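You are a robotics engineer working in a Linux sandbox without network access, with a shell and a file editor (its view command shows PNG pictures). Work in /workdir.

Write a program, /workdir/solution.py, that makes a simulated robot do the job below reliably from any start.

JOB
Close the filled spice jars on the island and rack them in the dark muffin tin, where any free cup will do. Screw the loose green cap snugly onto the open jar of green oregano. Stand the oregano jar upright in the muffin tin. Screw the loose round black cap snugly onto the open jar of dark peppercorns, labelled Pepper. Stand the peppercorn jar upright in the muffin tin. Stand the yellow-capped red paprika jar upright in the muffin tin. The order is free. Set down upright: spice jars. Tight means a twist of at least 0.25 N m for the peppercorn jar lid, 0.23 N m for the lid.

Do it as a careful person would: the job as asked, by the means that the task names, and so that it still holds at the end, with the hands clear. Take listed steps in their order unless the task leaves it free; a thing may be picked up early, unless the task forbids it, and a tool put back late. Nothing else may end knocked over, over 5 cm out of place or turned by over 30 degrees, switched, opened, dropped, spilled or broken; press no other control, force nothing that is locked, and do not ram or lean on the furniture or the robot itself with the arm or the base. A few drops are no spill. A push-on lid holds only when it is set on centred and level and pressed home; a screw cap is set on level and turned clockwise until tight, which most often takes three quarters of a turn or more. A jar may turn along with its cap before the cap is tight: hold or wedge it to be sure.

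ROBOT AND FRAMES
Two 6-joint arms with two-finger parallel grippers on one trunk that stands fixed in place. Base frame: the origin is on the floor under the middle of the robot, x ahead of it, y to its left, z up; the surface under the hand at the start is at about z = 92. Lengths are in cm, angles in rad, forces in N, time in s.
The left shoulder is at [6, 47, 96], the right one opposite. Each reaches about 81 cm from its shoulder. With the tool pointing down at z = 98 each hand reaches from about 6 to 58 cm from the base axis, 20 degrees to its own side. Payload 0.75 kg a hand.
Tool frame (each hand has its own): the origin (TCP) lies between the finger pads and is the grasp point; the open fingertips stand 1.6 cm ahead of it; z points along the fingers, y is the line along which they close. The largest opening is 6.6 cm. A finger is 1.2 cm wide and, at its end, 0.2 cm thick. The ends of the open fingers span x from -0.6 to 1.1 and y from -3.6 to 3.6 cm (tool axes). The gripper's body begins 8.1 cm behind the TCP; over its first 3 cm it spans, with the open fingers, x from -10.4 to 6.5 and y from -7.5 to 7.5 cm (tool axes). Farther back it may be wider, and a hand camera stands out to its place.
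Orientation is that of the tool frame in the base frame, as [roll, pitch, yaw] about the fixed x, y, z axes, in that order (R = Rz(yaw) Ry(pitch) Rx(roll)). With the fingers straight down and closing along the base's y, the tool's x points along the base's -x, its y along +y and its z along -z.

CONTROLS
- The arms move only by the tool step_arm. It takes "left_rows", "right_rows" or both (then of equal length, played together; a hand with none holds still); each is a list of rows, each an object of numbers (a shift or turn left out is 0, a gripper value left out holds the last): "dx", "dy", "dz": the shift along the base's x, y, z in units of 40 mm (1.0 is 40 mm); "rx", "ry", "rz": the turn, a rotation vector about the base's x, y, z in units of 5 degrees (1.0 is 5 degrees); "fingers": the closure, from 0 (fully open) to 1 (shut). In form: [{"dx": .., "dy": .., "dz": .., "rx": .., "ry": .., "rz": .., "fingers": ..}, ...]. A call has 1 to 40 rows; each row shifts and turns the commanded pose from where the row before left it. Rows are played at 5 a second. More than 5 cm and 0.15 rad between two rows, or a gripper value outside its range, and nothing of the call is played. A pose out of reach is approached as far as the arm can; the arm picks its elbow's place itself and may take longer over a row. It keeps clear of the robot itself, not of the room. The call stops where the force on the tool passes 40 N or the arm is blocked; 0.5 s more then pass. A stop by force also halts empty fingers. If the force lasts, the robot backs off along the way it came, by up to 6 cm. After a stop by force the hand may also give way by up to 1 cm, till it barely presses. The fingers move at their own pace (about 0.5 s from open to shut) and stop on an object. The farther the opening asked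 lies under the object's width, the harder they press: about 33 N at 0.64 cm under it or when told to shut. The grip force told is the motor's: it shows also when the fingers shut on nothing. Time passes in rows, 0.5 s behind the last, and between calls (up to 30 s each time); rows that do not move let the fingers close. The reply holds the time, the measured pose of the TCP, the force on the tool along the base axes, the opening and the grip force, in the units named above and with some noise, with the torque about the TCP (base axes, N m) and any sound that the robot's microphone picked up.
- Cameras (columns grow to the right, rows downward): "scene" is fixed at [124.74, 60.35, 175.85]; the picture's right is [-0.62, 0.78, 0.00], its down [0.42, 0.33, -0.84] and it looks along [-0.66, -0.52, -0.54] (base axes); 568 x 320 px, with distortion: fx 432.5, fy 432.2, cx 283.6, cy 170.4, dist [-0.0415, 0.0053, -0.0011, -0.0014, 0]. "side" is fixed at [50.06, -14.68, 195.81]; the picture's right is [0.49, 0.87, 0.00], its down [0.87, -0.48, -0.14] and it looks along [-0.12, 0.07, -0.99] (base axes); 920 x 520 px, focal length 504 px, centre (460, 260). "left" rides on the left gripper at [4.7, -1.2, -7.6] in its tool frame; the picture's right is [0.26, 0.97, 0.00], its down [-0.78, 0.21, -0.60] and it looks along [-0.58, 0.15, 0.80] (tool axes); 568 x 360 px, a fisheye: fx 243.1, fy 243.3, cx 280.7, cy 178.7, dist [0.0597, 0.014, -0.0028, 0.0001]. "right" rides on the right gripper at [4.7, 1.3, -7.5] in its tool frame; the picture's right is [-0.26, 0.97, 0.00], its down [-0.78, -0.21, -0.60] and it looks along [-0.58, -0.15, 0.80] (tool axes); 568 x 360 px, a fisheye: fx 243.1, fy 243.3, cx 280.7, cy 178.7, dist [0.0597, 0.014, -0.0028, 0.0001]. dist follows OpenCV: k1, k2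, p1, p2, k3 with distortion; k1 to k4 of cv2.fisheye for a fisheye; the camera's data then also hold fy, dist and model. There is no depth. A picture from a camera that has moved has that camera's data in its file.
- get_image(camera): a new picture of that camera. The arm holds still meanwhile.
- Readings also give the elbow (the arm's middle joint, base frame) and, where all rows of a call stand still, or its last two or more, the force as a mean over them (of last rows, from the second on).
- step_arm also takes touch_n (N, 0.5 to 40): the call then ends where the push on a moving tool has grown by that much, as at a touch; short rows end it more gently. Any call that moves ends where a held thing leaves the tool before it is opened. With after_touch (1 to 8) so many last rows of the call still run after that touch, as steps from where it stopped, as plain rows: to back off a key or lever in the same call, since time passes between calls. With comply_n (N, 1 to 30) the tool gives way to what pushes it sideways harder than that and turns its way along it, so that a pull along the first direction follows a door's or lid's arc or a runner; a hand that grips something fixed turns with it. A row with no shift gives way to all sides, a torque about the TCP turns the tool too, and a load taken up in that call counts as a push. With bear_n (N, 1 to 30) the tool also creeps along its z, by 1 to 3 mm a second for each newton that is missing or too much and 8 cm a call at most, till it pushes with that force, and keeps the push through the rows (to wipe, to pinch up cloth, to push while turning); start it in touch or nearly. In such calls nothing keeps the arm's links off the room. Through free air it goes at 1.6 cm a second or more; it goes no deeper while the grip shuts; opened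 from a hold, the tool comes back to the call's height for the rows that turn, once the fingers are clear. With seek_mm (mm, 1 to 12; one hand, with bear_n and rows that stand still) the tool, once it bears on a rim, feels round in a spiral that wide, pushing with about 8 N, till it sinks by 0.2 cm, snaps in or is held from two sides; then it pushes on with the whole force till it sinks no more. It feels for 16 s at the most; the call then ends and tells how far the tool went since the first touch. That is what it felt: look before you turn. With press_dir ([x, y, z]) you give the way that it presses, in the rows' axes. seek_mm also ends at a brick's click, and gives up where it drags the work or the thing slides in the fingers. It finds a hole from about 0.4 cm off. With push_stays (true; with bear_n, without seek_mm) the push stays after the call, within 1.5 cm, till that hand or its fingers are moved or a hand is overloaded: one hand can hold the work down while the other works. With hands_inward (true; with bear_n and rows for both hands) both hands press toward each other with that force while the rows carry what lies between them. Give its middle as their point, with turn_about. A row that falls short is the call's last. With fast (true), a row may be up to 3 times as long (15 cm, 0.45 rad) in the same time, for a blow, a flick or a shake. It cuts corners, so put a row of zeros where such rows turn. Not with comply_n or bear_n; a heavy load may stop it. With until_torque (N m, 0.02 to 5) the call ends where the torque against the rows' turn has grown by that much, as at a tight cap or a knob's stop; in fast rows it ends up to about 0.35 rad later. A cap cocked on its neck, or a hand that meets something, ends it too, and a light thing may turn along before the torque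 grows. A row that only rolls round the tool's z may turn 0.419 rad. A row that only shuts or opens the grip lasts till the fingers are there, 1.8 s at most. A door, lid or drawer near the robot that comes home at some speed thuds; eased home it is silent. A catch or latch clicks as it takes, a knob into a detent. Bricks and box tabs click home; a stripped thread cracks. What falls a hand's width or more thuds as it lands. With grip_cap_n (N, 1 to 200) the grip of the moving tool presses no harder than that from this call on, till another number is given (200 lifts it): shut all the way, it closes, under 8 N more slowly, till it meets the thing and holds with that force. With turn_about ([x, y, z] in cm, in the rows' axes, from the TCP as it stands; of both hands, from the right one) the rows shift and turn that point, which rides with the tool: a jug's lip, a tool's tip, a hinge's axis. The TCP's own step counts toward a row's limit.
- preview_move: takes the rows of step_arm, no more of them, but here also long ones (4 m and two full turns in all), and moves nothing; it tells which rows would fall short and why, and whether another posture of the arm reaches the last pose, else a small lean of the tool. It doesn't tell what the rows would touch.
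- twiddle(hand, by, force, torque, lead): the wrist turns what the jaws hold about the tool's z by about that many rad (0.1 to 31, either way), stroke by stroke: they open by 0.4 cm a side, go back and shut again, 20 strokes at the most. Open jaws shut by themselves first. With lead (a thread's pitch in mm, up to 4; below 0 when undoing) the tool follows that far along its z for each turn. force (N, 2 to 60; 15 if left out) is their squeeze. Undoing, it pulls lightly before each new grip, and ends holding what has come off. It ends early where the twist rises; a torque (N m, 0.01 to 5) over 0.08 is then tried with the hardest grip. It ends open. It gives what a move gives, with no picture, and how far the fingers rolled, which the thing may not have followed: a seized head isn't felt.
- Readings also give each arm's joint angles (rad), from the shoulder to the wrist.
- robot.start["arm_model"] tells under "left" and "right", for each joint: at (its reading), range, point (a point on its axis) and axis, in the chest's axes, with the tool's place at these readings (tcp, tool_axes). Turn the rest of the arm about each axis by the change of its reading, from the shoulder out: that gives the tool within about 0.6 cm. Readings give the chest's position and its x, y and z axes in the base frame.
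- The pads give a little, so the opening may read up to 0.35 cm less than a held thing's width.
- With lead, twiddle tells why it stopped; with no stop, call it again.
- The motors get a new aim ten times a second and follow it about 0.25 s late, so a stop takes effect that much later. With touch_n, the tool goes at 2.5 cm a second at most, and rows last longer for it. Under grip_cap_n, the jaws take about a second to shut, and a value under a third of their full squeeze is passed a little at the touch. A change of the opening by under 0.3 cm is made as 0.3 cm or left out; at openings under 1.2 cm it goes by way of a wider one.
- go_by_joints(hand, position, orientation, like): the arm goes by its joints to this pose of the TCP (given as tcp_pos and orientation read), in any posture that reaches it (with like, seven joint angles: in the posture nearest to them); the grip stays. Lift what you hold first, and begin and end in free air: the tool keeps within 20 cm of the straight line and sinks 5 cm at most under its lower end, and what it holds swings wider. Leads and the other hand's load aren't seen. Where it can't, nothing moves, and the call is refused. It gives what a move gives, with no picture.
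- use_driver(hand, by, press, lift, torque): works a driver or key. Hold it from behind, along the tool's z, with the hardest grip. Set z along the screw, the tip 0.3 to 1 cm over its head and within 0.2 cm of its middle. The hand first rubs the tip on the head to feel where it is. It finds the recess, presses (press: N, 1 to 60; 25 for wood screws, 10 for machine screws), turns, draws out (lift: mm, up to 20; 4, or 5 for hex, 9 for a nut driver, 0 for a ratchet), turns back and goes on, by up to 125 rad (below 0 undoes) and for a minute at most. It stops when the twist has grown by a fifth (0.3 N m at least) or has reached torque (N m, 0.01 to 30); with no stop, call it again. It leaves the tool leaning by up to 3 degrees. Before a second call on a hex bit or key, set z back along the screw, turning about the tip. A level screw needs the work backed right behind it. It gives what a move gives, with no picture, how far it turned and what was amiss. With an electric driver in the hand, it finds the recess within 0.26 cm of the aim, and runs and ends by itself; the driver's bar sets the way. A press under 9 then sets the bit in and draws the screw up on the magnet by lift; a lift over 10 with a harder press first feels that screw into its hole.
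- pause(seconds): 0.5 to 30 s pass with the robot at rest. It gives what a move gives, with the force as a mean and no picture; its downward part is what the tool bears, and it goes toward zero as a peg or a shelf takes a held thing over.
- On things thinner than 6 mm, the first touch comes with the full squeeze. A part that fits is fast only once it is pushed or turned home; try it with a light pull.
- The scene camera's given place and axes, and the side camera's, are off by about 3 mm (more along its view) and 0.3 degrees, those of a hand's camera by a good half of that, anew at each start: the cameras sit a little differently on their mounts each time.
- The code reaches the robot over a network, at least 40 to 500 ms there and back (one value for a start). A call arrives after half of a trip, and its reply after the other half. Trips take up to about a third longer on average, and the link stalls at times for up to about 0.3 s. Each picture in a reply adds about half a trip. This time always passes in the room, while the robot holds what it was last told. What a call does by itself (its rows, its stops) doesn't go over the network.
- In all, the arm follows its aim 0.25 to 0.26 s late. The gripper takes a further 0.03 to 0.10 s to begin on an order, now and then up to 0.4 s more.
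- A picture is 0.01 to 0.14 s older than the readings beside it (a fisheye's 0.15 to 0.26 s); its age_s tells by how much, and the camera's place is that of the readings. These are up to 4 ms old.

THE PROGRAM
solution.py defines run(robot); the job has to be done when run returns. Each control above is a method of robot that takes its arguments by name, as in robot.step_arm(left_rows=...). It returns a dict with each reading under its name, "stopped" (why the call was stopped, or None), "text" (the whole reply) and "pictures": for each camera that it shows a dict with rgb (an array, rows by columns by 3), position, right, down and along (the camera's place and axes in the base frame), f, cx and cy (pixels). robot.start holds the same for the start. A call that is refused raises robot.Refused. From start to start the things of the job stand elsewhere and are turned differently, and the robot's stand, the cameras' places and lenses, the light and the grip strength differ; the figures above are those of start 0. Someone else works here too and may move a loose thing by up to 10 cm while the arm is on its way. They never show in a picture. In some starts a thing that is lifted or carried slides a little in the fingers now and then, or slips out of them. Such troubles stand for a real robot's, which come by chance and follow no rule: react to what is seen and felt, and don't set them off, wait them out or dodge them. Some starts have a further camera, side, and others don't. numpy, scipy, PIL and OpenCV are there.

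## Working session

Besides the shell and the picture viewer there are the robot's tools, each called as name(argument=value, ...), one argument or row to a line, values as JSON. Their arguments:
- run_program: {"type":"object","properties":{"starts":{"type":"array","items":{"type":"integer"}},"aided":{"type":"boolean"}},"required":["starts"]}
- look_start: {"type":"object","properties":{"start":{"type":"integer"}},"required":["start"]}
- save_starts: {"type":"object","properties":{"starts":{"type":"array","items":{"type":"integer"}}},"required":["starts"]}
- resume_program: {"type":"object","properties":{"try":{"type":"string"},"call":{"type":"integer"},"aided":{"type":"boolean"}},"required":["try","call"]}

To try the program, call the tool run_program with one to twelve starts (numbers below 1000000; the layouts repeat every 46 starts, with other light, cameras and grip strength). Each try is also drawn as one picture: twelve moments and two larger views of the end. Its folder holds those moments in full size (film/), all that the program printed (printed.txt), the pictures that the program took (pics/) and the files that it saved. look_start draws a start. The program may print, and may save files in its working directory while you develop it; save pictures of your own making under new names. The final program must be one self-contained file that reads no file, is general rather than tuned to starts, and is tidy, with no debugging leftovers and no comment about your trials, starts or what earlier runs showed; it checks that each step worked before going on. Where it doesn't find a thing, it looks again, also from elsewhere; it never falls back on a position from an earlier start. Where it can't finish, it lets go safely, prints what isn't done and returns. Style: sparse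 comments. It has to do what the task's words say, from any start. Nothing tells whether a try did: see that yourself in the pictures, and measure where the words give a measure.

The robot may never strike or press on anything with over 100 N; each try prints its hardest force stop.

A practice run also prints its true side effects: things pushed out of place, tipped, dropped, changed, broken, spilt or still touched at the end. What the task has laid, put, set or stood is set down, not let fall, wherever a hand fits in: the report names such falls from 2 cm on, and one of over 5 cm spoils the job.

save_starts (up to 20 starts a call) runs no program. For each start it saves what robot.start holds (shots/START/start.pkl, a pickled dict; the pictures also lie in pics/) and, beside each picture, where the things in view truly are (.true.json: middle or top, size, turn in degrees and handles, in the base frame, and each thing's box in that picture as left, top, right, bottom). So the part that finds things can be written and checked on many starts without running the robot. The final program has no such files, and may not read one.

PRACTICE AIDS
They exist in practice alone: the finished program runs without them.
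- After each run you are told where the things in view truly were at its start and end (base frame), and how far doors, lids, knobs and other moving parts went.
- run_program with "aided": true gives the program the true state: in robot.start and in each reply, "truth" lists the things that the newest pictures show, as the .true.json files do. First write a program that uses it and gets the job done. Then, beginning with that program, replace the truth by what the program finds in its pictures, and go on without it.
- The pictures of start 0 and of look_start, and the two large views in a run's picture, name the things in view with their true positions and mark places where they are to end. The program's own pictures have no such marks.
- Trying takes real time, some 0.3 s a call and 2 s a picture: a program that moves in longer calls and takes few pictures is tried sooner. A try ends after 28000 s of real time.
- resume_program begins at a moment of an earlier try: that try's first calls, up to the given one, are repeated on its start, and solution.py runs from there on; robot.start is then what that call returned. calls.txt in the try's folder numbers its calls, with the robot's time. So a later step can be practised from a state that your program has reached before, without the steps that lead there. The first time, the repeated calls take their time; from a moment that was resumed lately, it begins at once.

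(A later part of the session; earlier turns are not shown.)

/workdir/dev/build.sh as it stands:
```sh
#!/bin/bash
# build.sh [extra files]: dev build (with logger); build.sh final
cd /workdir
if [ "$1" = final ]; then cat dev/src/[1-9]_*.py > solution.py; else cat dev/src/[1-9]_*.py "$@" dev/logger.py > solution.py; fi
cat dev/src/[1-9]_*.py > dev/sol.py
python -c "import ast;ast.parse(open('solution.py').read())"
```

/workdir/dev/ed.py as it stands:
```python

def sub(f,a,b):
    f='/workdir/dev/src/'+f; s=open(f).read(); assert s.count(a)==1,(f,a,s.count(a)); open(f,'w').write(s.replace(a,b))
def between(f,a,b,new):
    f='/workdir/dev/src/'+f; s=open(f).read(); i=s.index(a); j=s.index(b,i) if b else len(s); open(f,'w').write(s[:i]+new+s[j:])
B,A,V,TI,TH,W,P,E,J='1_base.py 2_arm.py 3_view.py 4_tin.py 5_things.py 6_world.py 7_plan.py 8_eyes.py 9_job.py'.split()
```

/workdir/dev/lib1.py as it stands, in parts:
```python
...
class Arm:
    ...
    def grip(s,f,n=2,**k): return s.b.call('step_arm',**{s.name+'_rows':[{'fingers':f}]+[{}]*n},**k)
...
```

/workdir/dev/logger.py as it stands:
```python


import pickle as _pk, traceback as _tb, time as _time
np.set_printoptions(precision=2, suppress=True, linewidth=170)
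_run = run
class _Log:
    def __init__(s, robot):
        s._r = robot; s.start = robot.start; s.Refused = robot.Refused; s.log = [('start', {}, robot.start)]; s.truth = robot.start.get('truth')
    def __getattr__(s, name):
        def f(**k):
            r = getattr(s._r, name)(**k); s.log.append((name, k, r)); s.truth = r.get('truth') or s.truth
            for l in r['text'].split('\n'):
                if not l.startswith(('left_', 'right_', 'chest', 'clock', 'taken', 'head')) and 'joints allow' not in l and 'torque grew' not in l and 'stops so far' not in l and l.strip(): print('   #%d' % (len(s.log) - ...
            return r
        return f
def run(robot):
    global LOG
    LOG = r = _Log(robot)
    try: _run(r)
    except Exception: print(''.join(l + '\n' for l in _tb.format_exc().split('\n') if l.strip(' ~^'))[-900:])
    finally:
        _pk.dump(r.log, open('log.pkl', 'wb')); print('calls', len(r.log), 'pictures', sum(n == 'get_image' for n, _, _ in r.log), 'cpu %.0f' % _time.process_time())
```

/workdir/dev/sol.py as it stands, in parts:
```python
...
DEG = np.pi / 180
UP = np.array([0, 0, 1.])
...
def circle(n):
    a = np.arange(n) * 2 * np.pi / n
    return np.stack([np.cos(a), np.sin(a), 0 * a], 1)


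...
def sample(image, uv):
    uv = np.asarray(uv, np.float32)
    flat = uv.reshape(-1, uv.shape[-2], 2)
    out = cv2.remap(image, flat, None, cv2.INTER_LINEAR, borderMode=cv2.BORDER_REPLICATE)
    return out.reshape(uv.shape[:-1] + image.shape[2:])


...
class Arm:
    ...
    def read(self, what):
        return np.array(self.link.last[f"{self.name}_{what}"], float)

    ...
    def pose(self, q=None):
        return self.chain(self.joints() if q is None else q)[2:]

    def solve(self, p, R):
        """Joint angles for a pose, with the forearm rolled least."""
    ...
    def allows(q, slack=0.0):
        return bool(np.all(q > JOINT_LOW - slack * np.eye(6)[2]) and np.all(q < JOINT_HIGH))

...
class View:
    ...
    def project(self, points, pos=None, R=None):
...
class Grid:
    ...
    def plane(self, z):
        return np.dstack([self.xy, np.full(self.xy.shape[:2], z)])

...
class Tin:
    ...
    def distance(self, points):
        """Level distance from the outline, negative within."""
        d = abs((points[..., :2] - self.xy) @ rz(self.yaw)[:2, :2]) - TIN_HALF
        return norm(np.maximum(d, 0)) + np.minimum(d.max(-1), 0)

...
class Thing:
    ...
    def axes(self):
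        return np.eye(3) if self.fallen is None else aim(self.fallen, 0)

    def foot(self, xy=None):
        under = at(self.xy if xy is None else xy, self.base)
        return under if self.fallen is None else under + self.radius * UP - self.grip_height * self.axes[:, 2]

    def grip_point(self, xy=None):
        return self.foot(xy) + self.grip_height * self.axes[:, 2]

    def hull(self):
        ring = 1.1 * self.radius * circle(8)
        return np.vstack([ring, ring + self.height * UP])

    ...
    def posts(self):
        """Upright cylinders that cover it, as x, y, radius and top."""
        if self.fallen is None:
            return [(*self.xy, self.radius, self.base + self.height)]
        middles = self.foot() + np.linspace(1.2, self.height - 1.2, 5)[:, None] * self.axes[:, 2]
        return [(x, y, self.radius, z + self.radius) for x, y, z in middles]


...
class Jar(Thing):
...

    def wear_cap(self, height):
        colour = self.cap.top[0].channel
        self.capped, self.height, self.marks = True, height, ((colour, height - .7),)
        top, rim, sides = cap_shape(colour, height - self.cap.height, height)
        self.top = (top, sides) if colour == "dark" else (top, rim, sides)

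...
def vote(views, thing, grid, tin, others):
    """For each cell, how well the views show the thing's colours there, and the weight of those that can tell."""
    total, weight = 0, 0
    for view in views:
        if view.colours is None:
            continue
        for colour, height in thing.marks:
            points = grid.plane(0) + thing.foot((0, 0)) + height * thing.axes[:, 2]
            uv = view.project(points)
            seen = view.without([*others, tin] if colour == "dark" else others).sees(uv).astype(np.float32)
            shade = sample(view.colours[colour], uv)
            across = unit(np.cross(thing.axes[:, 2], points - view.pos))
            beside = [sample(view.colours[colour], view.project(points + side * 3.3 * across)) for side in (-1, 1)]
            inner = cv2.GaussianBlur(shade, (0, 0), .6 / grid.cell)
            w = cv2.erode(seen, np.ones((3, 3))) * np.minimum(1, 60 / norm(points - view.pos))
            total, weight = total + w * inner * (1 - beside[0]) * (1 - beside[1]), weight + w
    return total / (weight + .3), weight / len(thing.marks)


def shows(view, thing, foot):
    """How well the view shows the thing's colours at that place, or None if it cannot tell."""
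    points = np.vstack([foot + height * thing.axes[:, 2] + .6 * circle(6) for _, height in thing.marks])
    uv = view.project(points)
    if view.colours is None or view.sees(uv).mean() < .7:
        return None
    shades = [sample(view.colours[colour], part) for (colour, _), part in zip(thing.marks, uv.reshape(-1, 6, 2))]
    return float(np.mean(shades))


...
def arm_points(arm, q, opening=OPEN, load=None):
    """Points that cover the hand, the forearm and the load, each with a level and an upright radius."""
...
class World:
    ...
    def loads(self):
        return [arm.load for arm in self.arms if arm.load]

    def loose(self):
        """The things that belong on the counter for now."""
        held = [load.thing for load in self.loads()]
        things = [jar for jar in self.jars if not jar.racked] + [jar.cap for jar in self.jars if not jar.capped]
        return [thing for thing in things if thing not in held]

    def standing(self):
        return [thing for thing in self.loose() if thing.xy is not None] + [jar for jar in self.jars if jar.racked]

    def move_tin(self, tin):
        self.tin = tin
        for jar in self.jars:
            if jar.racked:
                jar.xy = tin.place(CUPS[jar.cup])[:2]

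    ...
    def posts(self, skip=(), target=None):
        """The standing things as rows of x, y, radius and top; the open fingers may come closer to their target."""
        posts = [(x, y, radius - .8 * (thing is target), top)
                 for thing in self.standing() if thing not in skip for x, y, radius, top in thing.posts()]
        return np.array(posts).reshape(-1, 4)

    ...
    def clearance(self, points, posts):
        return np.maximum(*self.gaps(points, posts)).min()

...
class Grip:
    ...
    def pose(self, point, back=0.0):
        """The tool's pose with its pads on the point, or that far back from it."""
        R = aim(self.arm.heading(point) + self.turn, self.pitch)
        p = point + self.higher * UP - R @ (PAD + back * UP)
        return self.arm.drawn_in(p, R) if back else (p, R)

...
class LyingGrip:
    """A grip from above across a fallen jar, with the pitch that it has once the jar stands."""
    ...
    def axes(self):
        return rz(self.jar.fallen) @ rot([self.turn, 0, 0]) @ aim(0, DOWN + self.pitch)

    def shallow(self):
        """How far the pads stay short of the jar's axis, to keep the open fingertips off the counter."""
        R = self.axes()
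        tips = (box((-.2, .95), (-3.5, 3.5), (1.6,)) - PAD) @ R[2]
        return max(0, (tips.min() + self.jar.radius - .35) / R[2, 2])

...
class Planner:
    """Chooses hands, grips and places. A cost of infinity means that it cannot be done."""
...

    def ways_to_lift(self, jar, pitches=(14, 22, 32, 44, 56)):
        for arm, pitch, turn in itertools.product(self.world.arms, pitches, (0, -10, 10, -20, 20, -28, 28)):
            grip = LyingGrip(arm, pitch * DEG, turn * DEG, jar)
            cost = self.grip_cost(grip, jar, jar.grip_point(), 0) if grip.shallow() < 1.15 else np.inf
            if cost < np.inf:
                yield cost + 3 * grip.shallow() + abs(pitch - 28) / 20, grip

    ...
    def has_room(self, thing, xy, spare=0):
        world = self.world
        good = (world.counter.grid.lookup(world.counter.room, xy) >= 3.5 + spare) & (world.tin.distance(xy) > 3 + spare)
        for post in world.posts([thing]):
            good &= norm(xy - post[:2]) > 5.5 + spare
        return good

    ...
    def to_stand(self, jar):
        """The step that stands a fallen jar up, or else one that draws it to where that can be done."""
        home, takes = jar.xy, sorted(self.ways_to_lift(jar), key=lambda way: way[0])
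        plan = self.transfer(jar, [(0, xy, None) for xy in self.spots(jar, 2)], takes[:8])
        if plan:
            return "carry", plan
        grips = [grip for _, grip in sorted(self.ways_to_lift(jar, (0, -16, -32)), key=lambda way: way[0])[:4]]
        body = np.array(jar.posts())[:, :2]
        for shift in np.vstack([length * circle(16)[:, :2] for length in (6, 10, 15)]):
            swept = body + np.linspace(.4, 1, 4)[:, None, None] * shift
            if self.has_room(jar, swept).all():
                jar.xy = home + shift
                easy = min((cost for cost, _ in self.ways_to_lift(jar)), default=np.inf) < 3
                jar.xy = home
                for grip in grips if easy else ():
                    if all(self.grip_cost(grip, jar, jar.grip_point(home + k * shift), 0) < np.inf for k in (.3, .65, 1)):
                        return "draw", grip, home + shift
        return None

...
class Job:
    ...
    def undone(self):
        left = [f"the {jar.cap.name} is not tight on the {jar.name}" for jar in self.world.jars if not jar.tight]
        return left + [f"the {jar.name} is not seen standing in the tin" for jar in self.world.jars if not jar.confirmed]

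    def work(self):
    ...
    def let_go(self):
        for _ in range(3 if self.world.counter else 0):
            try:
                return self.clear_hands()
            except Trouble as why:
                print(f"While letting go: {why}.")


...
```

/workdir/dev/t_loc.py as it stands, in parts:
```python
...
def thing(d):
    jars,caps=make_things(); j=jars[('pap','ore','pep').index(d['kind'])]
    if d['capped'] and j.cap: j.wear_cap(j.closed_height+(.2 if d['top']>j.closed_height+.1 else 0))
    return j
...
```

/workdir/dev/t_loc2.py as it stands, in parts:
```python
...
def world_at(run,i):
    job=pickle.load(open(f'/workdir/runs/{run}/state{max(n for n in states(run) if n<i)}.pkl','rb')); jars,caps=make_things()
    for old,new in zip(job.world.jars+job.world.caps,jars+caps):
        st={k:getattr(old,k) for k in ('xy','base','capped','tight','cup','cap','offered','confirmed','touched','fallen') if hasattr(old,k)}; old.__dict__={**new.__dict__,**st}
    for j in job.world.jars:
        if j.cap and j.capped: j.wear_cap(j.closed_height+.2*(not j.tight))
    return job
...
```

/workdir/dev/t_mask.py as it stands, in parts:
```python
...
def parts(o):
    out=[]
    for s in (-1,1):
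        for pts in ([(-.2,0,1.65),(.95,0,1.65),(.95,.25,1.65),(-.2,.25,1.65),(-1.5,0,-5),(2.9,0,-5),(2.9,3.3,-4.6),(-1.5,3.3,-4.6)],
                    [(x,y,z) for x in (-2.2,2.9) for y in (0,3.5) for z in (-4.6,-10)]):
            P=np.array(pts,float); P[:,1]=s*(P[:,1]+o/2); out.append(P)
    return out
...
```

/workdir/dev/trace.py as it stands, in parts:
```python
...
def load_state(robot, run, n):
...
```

```bash
cd /workdir/dev; cat > /tmp/e2.py <<'EOF'
import sys; sys.path.insert(0,'/workdir/dev')
from ed import *
sub(TH, '''    def hull(self):''', '''    def mark(self, height):
        """From its foot to where the colour at that height shows."""
        return height * self.axes[:, 2] + 1.5 * UP * (self.fallen is not None)

    def hull(self):''')
sub(TH, "points = grid.plane(0) + thing.foot((0, 0)) + height * thing.axes[:, 2]", "points = grid.plane(0) + thing.foot((0, 0)) + thing.mark(height)")
sub(TH, "foot + height * thing.axes[:, 2] + .6 * circle(6)", "foot + thing.mark(height) + .6 * circle(6)")
EOF
python /tmp/e2.py; cat src/[1-9]_*.py > sol.py; ulimit -v 2500000; for r in 21 0 3 5 12 22; do timeout 90 python t_lie.py 029_start$r; done
```

```text
029_start21 94 pap was 0.19 upright 0.05 now 0.20 [41.42 17.91] 345 true [40.1, 18.1] 90 | close: fit*shows 0.30 shows 0.67 338
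029_start21 414 ore was 0.27 upright 0.05 now 0.32 [38.52 17.3 ] 315 true [37.4, 18.6] 90 | close: fit*shows 0.34 shows 1.00 315
029_start21 654 pep was 0.26 upright 0.19 now 0.19 [50.52 20.3 ] None true [43.8, 19.3] 90 
029_start0 95 pap was 0.09 upright 0.05 now 0.21 [ 45.13 -20.89] 0.0 true [44.8, -21.1] 90 | close: fit*shows 0.28 shows 0.67 -2
029_start0 292 ore was 0.20 upright 0.05 now 0.24 [35.02 20.  ] 135 true [35.5, 19.6] 90 | close: fit*shows 0.54 shows 1.00 140
029_start0 507 pep was 0.30 upright 0.10 now 0.24 [41.05 -8.75] 75 true [41.2, -8.6] 90 | close: fit*shows 0.54 shows 1.00 72
029_start3 95 pap was 0.09 upright 0.12 now 0.18 [40.42 -0.07] 0.0 true [40.7, 0.0] 90 | close: fit*shows 0.32 shows 0.83 2
029_start3 115 pap was 0.10 upright 0.13 now 0.18 [40.47 -0.08] 0.0 true [40.7, 0.0] 90 
029_start3 585 pep was 0.36 upright 0.17 now 0.36 [43.93 18.  ] 315 true [44.4, 17.8] 90 | close: fit*shows 0.31 shows 1.00 315
029_start5 95 pap was 0.22 upright 0.06 now 0.27 [29.3  -9.83] 270 true [29.7, -9.7] 90 | close: fit*shows 0.56 shows 0.91 262
029_start5 254 ore was 0.27 upright 0.05 now 0.31 [42.55 20.75] 285 true [42.9, 20.7] 90 | close: fit*shows 0.44 shows 1.00 282
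029_start5 477 ore was 0.58 upright 0.59 now 0.59 [43.62  6.03] None true [43.9, 5.5] 0 
029_start5 679 pep was 0.27 upright 0.11 now 0.25 [ 33.5 -11.3] 330 true [34.2, -10.5] 90 | close: fit*shows 0.36 shows 1.00 340
029_start12 98 pap was 0.28 upright 0.05 now 0.26 [ 41.99 -24.95] 195 true [42.8, -25.5] 90 | close: fit*shows 0.51 shows 0.92 205
029_start12 305 ore was 0.22 upright 0.05 now 0.23 [45.47 13.09] 285 true [44.6, 14.2] 90 
029_start12 537 pep was 0.24 upright 0.23 now 0.23 [43.35 -2.99] None true [42.7, -2.1] 0 
029_start22 94 pap was 0.21 upright 0.05 now 0.22 [ 37.32 -23.85] 285 true [36.3, -23.6] 90 | close: fit*shows 0.43 shows 0.79 282
029_start22 283 ore was 0.25 upright 0.05 now 0.28 [43.87 12.73] 285 true [43.5, 12.5] 90 | close: fit*shows 0.38 shows 1.00 290
029_start22 644 pep was 0.30 upright 0.15 now 0.23 [ 60.95 -11.65] 75 true [60.9, -12.9] 90 | close: fit*shows 0.38 shows 1.00 75
```

```bash
cd /workdir/dev; sed -i 's/+ 1.5 \* UP \* (self.fallen is not None)/+ 1.1 * UP * (self.fallen is not None)/' src/5_things.py; cat src/[1-9]_*.py > sol.py; ulimit -v 2500000; for r in 21 0 3 5 22; do timeout 90 python t_lie.py 029_start$r; done
```

```text
029_start21 94 pap was 0.19 upright 0.05 now 0.18 [41.42 17.91] 345 true [40.1, 18.1] 90 | close: fit*shows 0.26 shows 0.68 340
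029_start21 414 ore was 0.27 upright 0.05 now 0.34 [38.52 17.3 ] 315 true [37.4, 18.6] 90 | close: fit*shows 0.30 shows 0.88 315
029_start21 654 pep was 0.26 upright 0.19 now 0.19 [50.52 20.3 ] None true [43.8, 19.3] 90 
029_start0 95 pap was 0.09 upright 0.05 now 0.22 [ 45.13 -20.89] 0.0 true [44.8, -21.1] 90 | close: fit*shows 0.31 shows 0.75 -2
029_start0 292 ore was 0.20 upright 0.05 now 0.26 [35.02 20.  ] 135 true [35.5, 19.6] 90 | close: fit*shows 0.53 shows 0.99 140
029_start0 507 pep was 0.30 upright 0.10 now 0.28 [41.05 -8.75] 75 true [41.2, -8.6] 90 | close: fit*shows 0.53 shows 0.98 72
029_start3 95 pap was 0.09 upright 0.12 now 0.15 [40.04 -0.47] 0.0 true [40.7, 0.0] 90 | close: fit*shows 0.32 shows 0.77 -2
029_start3 115 pap was 0.10 upright 0.13 now 0.15 [40.47 -0.08] 0.0 true [40.7, 0.0] 90 
029_start3 585 pep was 0.36 upright 0.17 now 0.36 [43.93 18.  ] 315 true [44.4, 17.8] 90 | close: fit*shows 0.31 shows 1.00 315
029_start5 95 pap was 0.22 upright 0.06 now 0.26 [29.3  -9.83] 270 true [29.7, -9.7] 90 | close: fit*shows 0.55 shows 0.89 262
029_start5 254 ore was 0.27 upright 0.05 now 0.32 [42.55 20.75] 285 true [42.9, 20.7] 90 | close: fit*shows 0.44 shows 1.00 282
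029_start5 477 ore was 0.58 upright 0.59 now 0.59 [43.62  6.03] None true [43.9, 5.5] 0 
029_start5 679 pep was 0.27 upright 0.11 now 0.26 [ 33.5 -11.3] 330 true [34.2, -10.5] 90 | close: fit*shows 0.36 shows 1.00 340
029_start22 94 pap was 0.21 upright 0.05 now 0.23 [ 37.32 -23.85] 285 true [36.3, -23.6] 90 | close: fit*shows 0.41 shows 0.75 282
029_start22 283 ore was 0.25 upright 0.05 now 0.30 [43.87 12.73] 285 true [43.5, 12.5] 90 | close: fit*shows 0.37 shows 1.00 288
029_start22 644 pep was 0.30 upright 0.15 now 0.28 [ 60.95 -11.65] 75 true [60.9, -12.9] 90 | close: fit*shows 0.38 shows 1.00 75
```

```bash
cd /workdir/dev; cat > /tmp/e3.py <<'EOF'
import sys; sys.path.insert(0,'/workdir/dev')
from ed import *
between(TH, '    def mark(self, height):', '    def hull(self):', '''    def patches(self):
        """Its colours, and where they show from its foot."""
        return [(colour, height * UP) for colour, height in self.marks]

''')
sub(TH, '''    def wear_cap(self, height):''', '''    def patches(self):
        if self.fallen is None:
            return super().patches()
        cap, filling = self.marks[0], self.when_open[2][-1]
        return [(colour, height * self.axes[:, 2] + 1.1 * UP) for colour, height in (cap, filling)]

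    def wear_cap(self, height):''')
sub(TH, '''        for colour, height in thing.marks:
            points = grid.plane(0) + thing.foot((0, 0)) + thing.mark(height)''', '''        for colour, offset in thing.patches():
            points = grid.plane(0) + thing.foot((0, 0)) + offset''')
sub(TH, "weight / len(thing.marks)", "weight / len(thing.patches())")
sub(TH, '''    points = np.vstack([foot + thing.mark(height) + .6 * circle(6) for _, height in thing.marks])
    uv = view.project(points)''', '''    colours, offsets = zip(*thing.patches())
    uv = view.project(foot + np.array(offsets)[:, None] + .6 * circle(6))''')
sub(TH, '''    shades = [sample(view.colours[colour], part) for (colour, _), part in zip(thing.marks, uv.reshape(-1, 6, 2))]
    return float(np.mean(shades))''', '''    return float(np.mean([sample(view.colours[colour], part) for colour, part in zip(colours, uv)]))''')
EOF
python /tmp/e3.py; grep -n "vote(" src/*; cat src/[1-9]_*.py > sol.py; ulimit -v 2500000; for r in 21 0 3 5 22 12; do timeout 90 python t_lie.py 029_start$r; done
```

```text
src/5_things.py:203:def vote(views, thing, grid, tin, others):
src/8_eyes.py:114:        votes, best = vote(views, thing, grid, world.tin, world.standing())[0], (.05, None)
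src/8_eyes.py:232:        votes = vote([view], thing, grid, self.world.tin, others + self.world.loads())[0]
029_start21 94 pap was 0.19 upright 0.05 now 0.18 [41.42 17.91] 345 true [40.1, 18.1] 90 | close: fit*shows 0.26 shows 0.68 340
029_start21 414 ore was 0.27 upright 0.05 now 0.31 [38.52 17.3 ] 315 true [37.4, 18.6] 90 | close: fit*shows 0.17 shows 0.61 318
029_start21 654 pep was 0.26 upright 0.19 now 0.19 [50.52 20.3 ] None true [43.8, 19.3] 90 
029_start0 95 pap was 0.09 upright 0.05 now 0.22 [ 45.13 -20.89] 0.0 true [44.8, -21.1] 90 | close: fit*shows 0.31 shows 0.75 -2
029_start0 292 ore was 0.20 upright 0.05 now 0.16 [35.02 20.  ] 135 true [35.5, 19.6] 90 | close: fit*shows 0.49 shows 0.91 140
029_start0 507 pep was 0.30 upright 0.10 now 0.27 [41.05 -8.75] 75 true [41.2, -8.6] 90 | close: fit*shows 0.48 shows 0.90 72
029_start3 95 pap was 0.09 upright 0.12 now 0.15 [40.04 -0.47] 0.0 true [40.7, 0.0] 90 | close: fit*shows 0.32 shows 0.77 -2
029_start3 115 pap was 0.10 upright 0.13 now 0.15 [40.47 -0.08] 0.0 true [40.7, 0.0] 90 
029_start3 585 pep was 0.36 upright 0.17 now 0.28 [43.93 18.  ] 315 true [44.4, 17.8] 90 | close: fit*shows 0.29 shows 0.96 312
029_start5 95 pap was 0.22 upright 0.06 now 0.26 [29.3  -9.83] 270 true [29.7, -9.7] 90 | close: fit*shows 0.55 shows 0.89 262
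029_start5 254 ore was 0.27 upright 0.05 now 0.23 [42.55 20.75] 285 true [42.9, 20.7] 90 | close: fit*shows 0.30 shows 0.67 282
029_start5 477 ore was 0.58 upright 0.59 now 0.59 [43.62  6.03] None true [43.9, 5.5] 0 
029_start5 679 pep was 0.27 upright 0.11 now 0.11 [ 33.5 -11.3] 330 true [34.2, -10.5] 90 | close: fit*shows 0.26 shows 0.71 340
029_start22 94 pap was 0.21 upright 0.05 now 0.23 [ 37.32 -23.85] 285 true [36.3, -23.6] 90 | close: fit*shows 0.41 shows 0.75 282
029_start22 283 ore was 0.25 upright 0.05 now 0.23 [43.87 12.73] 285 true [43.5, 12.5] 90 | close: fit*shows 0.28 shows 0.75 288
029_start22 644 pep was 0.30 upright 0.15 now 0.15 [ 82.74 -45.44] None true [60.9, -12.9] 90 
029_start12 98 pap was 0.28 upright 0.05 now 0.28 [ 41.94 -24.62] 210 true [42.8, -25.5] 90 | close: fit*shows 0.56 shows 1.00 203
029_start12 305 ore was 0.22 upright 0.05 now 0.18 [45.08 12.92] 300 true [44.6, 14.2] 90 
029_start12 537 pep was 0.24 upright 0.23 now 0.23 [43.35 -2.99] None true [42.7, -2.1] 0 
```

```bash
cd /workdir/dev; cat > /tmp/e4.py <<'EOF'
import sys; sys.path.insert(0,'/workdir/dev')
from ed import *
between(TH, '''    def patches(self):
        if self.fallen is None:''', '    def wear_cap', '')
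sub(TH, '''        """Its colours, and where they show from its foot."""
        return [(colour, height * UP) for colour, height in self.marks]
''', '''        """Its colours and where they show, from its foot. On a fallen jar that is above the axis."""
        lift = 0 if self.fallen is None else .8
        return [(colour, height * self.axes[:, 2] + lift * UP) for colour, height in self.marks]
''')
sub(TH, "    return total / (weight + .3), weight / len(thing.patches())", "    return total / (weight + .3)")
sub(TH, '''"""For each cell, how well the views show the thing's colours there, and the weight of those that can tell."""''', '''"""For each cell, how well the views show the thing's colours there."""''')
sub(E, "world.standing())[0], (.05, None)", "world.standing()), (.05, None)")
sub(E, "others + self.world.loads())[0]", "others + self.world.loads())")
EOF
python /tmp/e4.py; cat src/[1-9]_*.py > sol.py; ulimit -v 2500000; for r in 21 0 3 5 22 12; do timeout 90 python t_lie.py 029_start$r; done
```

```text
029_start21 94 pap was 0.19 upright 0.05 now 0.20 [41.35 17.83] 330 true [40.1, 18.1] 90 | close: fit*shows 0.26 shows 0.58 337
029_start21 414 ore was 0.27 upright 0.05 now 0.34 [38.52 17.3 ] 315 true [37.4, 18.6] 90 | close: fit*shows 0.24 shows 0.70 315
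029_start21 654 pep was 0.26 upright 0.19 now 0.25 [44.57 18.5 ] 0.0 true [43.8, 19.3] 90 | close: fit*shows 0.28 shows 1.00 5
029_start0 95 pap was 0.09 upright 0.05 now 0.22 [ 45.13 -20.89] 0.0 true [44.8, -21.1] 90 | close: fit*shows 0.27 shows 0.65 -2
029_start0 292 ore was 0.20 upright 0.05 now 0.24 [35.02 20.  ] 135 true [35.5, 19.6] 90 | close: fit*shows 0.51 shows 0.96 140
029_start0 507 pep was 0.30 upright 0.10 now 0.30 [41.05 -8.75] 75 true [41.2, -8.6] 90 | close: fit*shows 0.50 shows 0.94 72
029_start3 95 pap was 0.09 upright 0.12 now 0.14 [40.04 -0.47] 0.0 true [40.7, 0.0] 90 | close: fit*shows 0.34 shows 0.81 -2
029_start3 115 pap was 0.10 upright 0.13 now 0.14 [40.47 -0.08] 0.0 true [40.7, 0.0] 90 
029_start3 585 pep was 0.36 upright 0.17 now 0.36 [43.93 18.  ] 315 true [44.4, 17.8] 90 | close: fit*shows 0.31 shows 1.00 315
029_start5 95 pap was 0.22 upright 0.06 now 0.25 [29.3  -9.83] 270 true [29.7, -9.7] 90 | close: fit*shows 0.44 shows 0.72 262
029_start5 254 ore was 0.27 upright 0.05 now 0.31 [42.55 20.75] 285 true [42.9, 20.7] 90 | close: fit*shows 0.39 shows 0.91 280
029_start5 477 ore was 0.58 upright 0.59 now 0.59 [43.62  6.03] None true [43.9, 5.5] 0 
029_start5 679 pep was 0.27 upright 0.11 now 0.27 [ 33.5 -11.3] 330 true [34.2, -10.5] 90 | close: fit*shows 0.36 shows 1.00 340
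029_start22 94 pap was 0.21 upright 0.05 now 0.22 [ 37.32 -23.85] 285 true [36.3, -23.6] 90 | close: fit*shows 0.41 shows 0.76 282
029_start22 283 ore was 0.25 upright 0.05 now 0.29 [43.74 12.93] 285 true [43.5, 12.5] 90 | close: fit*shows 0.30 shows 0.95 285
029_start22 644 pep was 0.30 upright 0.15 now 0.29 [ 60.95 -11.65] 75 true [60.9, -12.9] 90 | close: fit*shows 0.38 shows 1.00 75
029_start12 98 pap was 0.28 upright 0.05 now 0.29 [ 41.94 -24.62] 210 true [42.8, -25.5] 90 | close: fit*shows 0.56 shows 1.00 203
029_start12 305 ore was 0.22 upright 0.05 now 0.26 [45.47 13.09] 285 true [44.6, 14.2] 90 
029_start12 537 pep was 0.24 upright 0.23 now 0.23 [43.35 -2.99] None true [42.7, -2.1] 0 
```

```bash
cd /workdir/dev; cat > /tmp/t5.py <<'EOF'
import sys; sys.path.insert(0,'/workdir/dev')
from t_loc2 import *
import sol
job=world_at('029_start12',614); W=job.world; jar=W.jars[1]; P=sol.Planner(W)
print(jar.xy,jar.fallen/DEG,W.tin.x,W.tin.y,W.tin.yaw/DEG,[ (round(float(W.tin.distance(np.array(p[:2]))),1)) for p in jar.posts()])
for arm in W.arms:
  for pitch in (14,0,-16,-32,32):
    out=[]
    for turn in (0,-10,10,-20,20,-28,28):
        g=sol.LyingGrip(arm,pitch*DEG,turn*DEG,jar); pose=g.pose(jar.grip_point()); q=arm.solve(*pose)
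        gap=W.clearance(sol.arm_points(arm,q),W.posts([jar]))
        out.append('%d:%s g%.1f s%.1f'%(turn,'ok' if arm.allows(q) else 'X',gap,g.shallow()))
    print(arm.name,pitch,out)
EOF
ulimit -v 2500000; timeout 200 python /tmp/t5.py; cat src/4_tin.py | head -50
```

```text
[45.57 13.28] 285.0 60.692420315659916 6.208800377785399 90.81582784115133 [2.8, 2.3, 1.8, 1.3, 0.9]
left 14 ['0:ok g-1.6 s0.0', '-10:X g-1.5 s0.5', '10:ok g-1.9 s0.5', '-20:X g-1.4 s1.1', '20:ok g-0.8 s1.1', '-28:X g-1.7 s1.5', '28:ok g0.6 s1.5']
left 0 ['0:ok g-1.7 s0.0', '-10:ok g-1.5 s0.4', '10:ok g-0.8 s0.4', '-20:ok g-1.3 s1.0', '20:ok g0.4 s1.0', '-28:X g-1.2 s1.4', '28:ok g1.2 s1.4']
left -16 ['0:ok g-1.6 s0.0', '-10:ok g-1.6 s0.5', '10:ok g-0.8 s0.5', '-20:ok g-1.4 s1.1', '20:ok g0.4 s1.1', '-28:ok g-1.4 s1.6', '28:ok g1.2 s1.6']
left -32 ['0:ok g-1.7 s0.0', '-10:ok g-1.4 s0.6', '10:ok g-0.8 s0.6', '-20:ok g-1.4 s1.3', '20:ok g0.4 s1.3', '-28:ok g-1.5 s1.8', '28:ok g1.2 s1.8']
left 32 ['0:X g-1.6 s0.0', '-10:X g-1.1 s0.5', '10:X g-1.8 s0.5', '-20:X g-1.1 s1.1', '20:X g-1.3 s1.1', '-28:X g-1.8 s1.7', '28:X g-0.2 s1.7']
right 14 ['0:X g-0.9 s0.0', '-10:X g-1.6 s0.5', '10:X g-0.5 s0.5', '-20:X g-2.0 s1.1', '20:X g0.2 s1.1', '-28:X g-2.2 s1.5', '28:X g0.5 s1.5']
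right 0 ['0:X g-1.6 s0.0', '-10:X g-2.3 s0.4', '10:X g-1.3 s0.4', '-20:X g-2.7 s1.0', '20:X g-0.6 s1.0', '-28:X g-2.8 s1.4', '28:X g-0.1 s1.4']
right -16 ['0:X g-2.2 s0.0', '-10:X g-2.8 s0.5', '10:X g-1.9 s0.5', '-20:X g-3.1 s1.1', '20:X g-1.4 s1.1', '-28:X g-3.2 s1.6', '28:X g-0.9 s1.6']
right -32 ['0:X g-2.2 s0.0', '-10:X g-2.6 s0.6', '10:X g-2.0 s0.6', '-20:X g-2.9 s1.3', '20:X g-1.7 s1.3', '-28:X g-2.9 s1.8', '28:X g-1.4 s1.8']
right 32 ['0:X g0.3 s0.0', '-10:X g-0.3 s0.5', '10:X g0.2 s0.5', '-20:X g-0.7 s1.1', '20:X g-0.1 s1.1', '-28:X g-0.9 s1.7', '28:X g-0.2 s1.7']
# ---------------------------------------------------------------- the tin

TIN_HALF = np.array([17.5, 13.25])
TIN_TOP = TABLE + 3.12
CUP_FLOOR = TABLE + .4
CUP_RADIUS = 3.5
CUPS = np.array([(8.02 * i, 8.32 * j, 0) for i in (-1.5, -.5, .5, 1.5) for j in (-1, 0, 1)])


@dataclass
class Tin:
    x: float
    y: float
    yaw: float

    @property
    def xy(self):
        return np.array([self.x, self.y])

    def place(self, local):
        return local @ rz(self.yaw).T + [self.x, self.y, TIN_TOP]

    def edges(self):
        """Points on the cups' rims and the outline, their tangents, and normals towards the lighter side."""
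        points, normals = [(CUPS[:, None] + CUP_RADIUS * circle(24)).reshape(-1, 3)], [np.tile(circle(24), (12, 1))]
        for out in circle(4):
            side = np.cross(UP, out)
            half = abs(side[:2]) @ TIN_HALF - 3.3
            points.append(out * (abs(out[:2]) @ TIN_HALF) + np.linspace(-half, half, 22)[:, None] * side)
            normals.append(np.tile(out, (22, 1)))
        normals = np.vstack(normals) @ rz(self.yaw).T
        return self.place(np.vstack(points)), np.cross(UP, normals), normals

    def distance(self, points):
        """Level distance from the outline, negative within."""
        d = abs((points[..., :2] - self.xy) @ rz(self.yaw)[:2, :2]) - TIN_HALF
        return norm(np.maximum(d, 0)) + np.minimum(d.max(-1), 0)

    def corners(self):
        return self.place(np.array(list(itertools.product(*[(-h, h) for h in TIN_HALF], (TABLE - TIN_TOP, 0)))))


def search_tin(views, low=(20, -85), high=(115, 85), blur=1.2):
    """Best match of the tin's edges in the views, with its score from 0 to 1."""
    grid = Grid(low, high, .5)
    total, count = 0, 0
    for view in views:
        uv = view.project(grid.plane(TIN_TOP))
        seen = cv2.erode(view.sees(uv).astype(np.uint8), np.ones((3, 3)))[..., None]
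        total = total + slopes(sample(view.grey, uv), blur, .02)[..., ::-1] * seen
```

View /workdir/runs/029_start12/film.png

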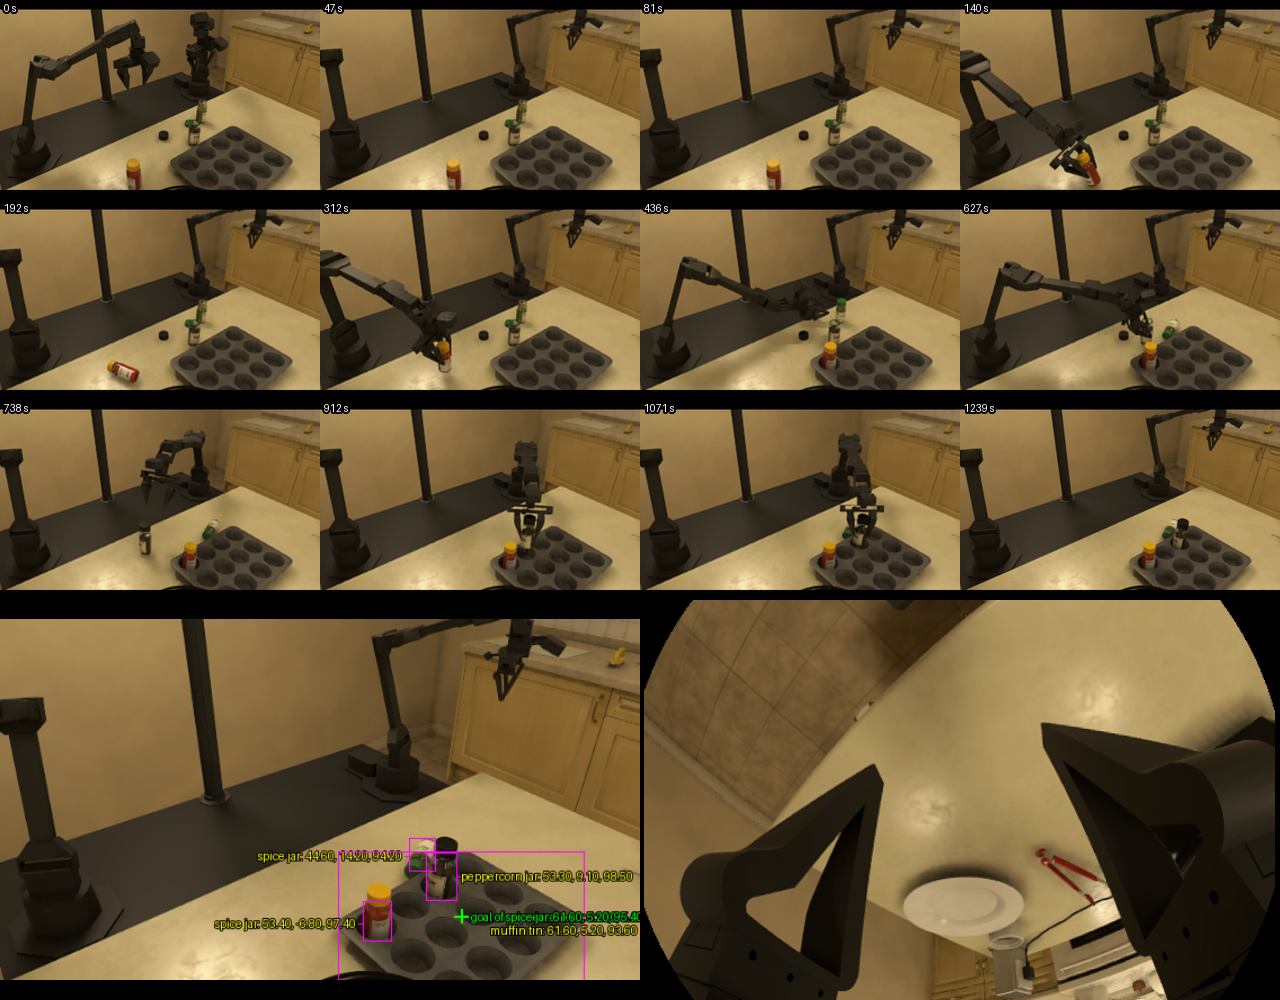

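```bash
cd /workdir/dev; cat > /tmp/e5.py <<'EOF'
import sys; sys.path.insert(0,'/workdir/dev')
from ed import *
sub(P, "def ways_to_lift(self, jar, pitches=(14, 22, 32, 44, 56)):", "def ways_to_lift(self, jar, pitches=(14, 22, 32, 44, 56), shallowest=1.15):")
sub(P, "if grip.shallow() < 1.15 else", "if grip.shallow() < shallowest else")
sub(P, "self.ways_to_lift(jar, (0, -16, -32))", "self.ways_to_lift(jar, (0, -16, -32), 1.5)")
EOF
python /tmp/e5.py; cat > x_res.py <<'EOF'

def _resume(robot):
    global Job
    job = load_state(robot, RES[0], RES[1]); job.link.last = {**job.link.last, **{k: v for k, v in robot.start.items() if k != 'pictures'}}
    for a in job.arms: a.__dict__.setdefault('home', a.read('joint angles'))
    try: job.work()
    finally:
        job.let_go(); print(job.undone())
run = _resume
EOF
echo "RES=('029_start12',597)" > x_r.py; cd ..; dev/build.sh dev/trace.py dev/x_res.py dev/x_r.py; ls runs/029_start12/*.pkl | tr '\n' ' '; cat dev/src/[1-9]_*.py > dev/sol.py; cat >> /tmp/t5.py <<'EOF'
r=P.to_stand(jar); print(r and (r[0], r[1].arm.name, r[1].pitch/DEG, r[1].turn/DEG, r[2]))
EOF
ulimit -v 2500000; timeout 200 python /tmp/t5.py | tail -1
```

```text
runs/029_start12/cal.pkl runs/029_start12/log.pkl runs/029_start12/state137.pkl runs/029_start12/state189.pkl runs/029_start12/state217.pkl runs/029_start12/state305.pkl runs/029_start12/state348.pkl runs/029_start12/state382.pkl runs/029_start12/state437.pkl runs/029_start12/state537.pkl runs/029_start12/state597.pkl runs/029_start12/state613.pkl runs/029_start12/state642.pkl runs/029_start12/state665.pkl runs/029_start12/state98.pkl ('draw', 'left', 0.0, 28.0, array([40.02, 15.58]))
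```

```bash
cd /workdir; echo "RES=('029_start12',305)" > dev/x_r.py; dev/build.sh dev/trace.py dev/x_res.py dev/x_r.py; sed -n 300,310p runs/029_start12/calls.txt | cut -c1-100
```

```text
300 584.9 s pause
301 585.2 s get_image
302 587.8 s step_arm
303 589.2 s pause
304 589.6 s get_image
305 595.3 s step_arm
306 605.7 s step_arm
307 607.1 s pause
308 607.6 s get_image
309 609.1 s step_arm
310 610.6 s pause
```

resume_program(
  try="029_start12",
  call=305,
  aided=true,
)

```text
start 12: the program ran to its end; ended at 1119 s after 308 calls; force stops 0; side effects: none; picture: runs/030_start12/film.png
truly, at the start (base frame, cm): spice jar middle [36.0, 17.3, 97.0], turned -178.0 degrees; muffin tin middle [62.0, 5.3, 93.6], turned -90.0 degrees; peppercorn jar middle [44.9, 3.9, 98.1], turned 93.0 degrees; spice jar middle [48.6, -25.0, 97.0], turned -64.0 degrees; peppercorn jar lid middle [35.0, -2.7, 93.1], turned -90.0 degrees; lid middle [35.0, 11.3, 92.9], turned -90.0 degrees; lid middle [48.6, -25.0, 101.4], turned -64.0 degrees; left island drawer middle [46.4, 31.0, 77.6], slid to 0.0 (shut 0.0, open 37.0); middle island drawer middle [46.4, -23.0, 77.6], slid to 0.0 (shut 0.0, open 37.0)
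truly, at the end (base frame, cm): spice jar middle [54.1, 17.2, 97.4], turned -73.0 degrees; muffin tin middle [62.3, 5.2, 93.6], turned -91.0 degrees; peppercorn jar middle [53.9, 1.3, 98.5], turned 14.0 degrees; spice jar middle [53.8, -6.7, 97.4], turned 154.0 degrees
truly, parts that move: left island drawer slides from 0 (shut) to 370 (open) mm: 0 at the start, 0 to 0 on the way, 0 at the end; middle island drawer slides from 0 (shut) to 370 (open) mm: 0 at the start, 0 to 0 on the way, 0 at the end; grill dial turns from 0 (shut) to 230 (open) degrees: 0 at the start, 0 to 0 on the way, 0 at the end
#305 pepR48>38,-12 #346 drawl0/28>41,17 UP(41,17 y272 t0)#364 oreL14>38,18 #400 oreL60=11 #448 Crpep S #479 Trpep #526 pepL48=5 !#580 Setback: the peppercorn jar cannot be made out in its cup.
[]
calls 309 pictures 87 cpu 17
```

```bash
cd /workdir; cat > dev/x_move.py <<'EOF'

_pnext = Planner.next_step
_raw = [c.cell_contents for c in _pnext.__closure__ if getattr(c.cell_contents, '__name__', '') == 'next_step'][0]
_MV = {'n': 0, 'rng': None, 'last': False}
def _parts(r):
    if r[0] == 'carry': return [r[1].thing] + ['tin'] * (r[1].cup is not None)
    return [r[2]] + [r[2].cap] * (r[0] == 'cap') if r[0] != 'draw' else []
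def _mvstep(self):
    W = self.world
    rng = _MV['rng'] = _MV['rng'] or np.random.default_rng(int(W.tin.x * 1e4))
    if _MV['n'] < 4 and not _MV['last'] and rng.random() < .6:
        r = _raw(self); parts = _parts(r)
        for _ in range(12 if parts else 0):
            t = parts[rng.integers(len(parts))]; a = rng.uniform(0, 2 * np.pi); d = rng.uniform(3, 10) * np.array([np.cos(a), np.sin(a)])
            if isinstance(t, str):
                old = W.tin; new = Tin(old.x + d[0], old.y + d[1], old.yaw + rng.uniform(-.2, .2))
                if any(new.distance(o.xy) < 3 for o in W.loose()): continue
                W.move_tin(new); undo = lambda: W.move_tin(old)
            else:
                old = t.xy
                if not self.has_room(t, old + d): continue
                t.xy = old + d; undo = lambda: setattr(t, 'xy', old)
            try: same = t in _parts(_raw(self))
            except Stuck: same = False
            if same:
                print('MOVED', t if isinstance(t, str) else t.name[:3], (-d).round(0), end=' '); _MV['n'] += 1; _MV['last'] = True
                return _pnext(self)
            undo()
    _MV['last'] = False
    return _pnext(self)
Planner.next_step = _mvstep
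EOF
dev/build.sh dev/trace.py dev/x_move.py
```

```text
(no output)
```

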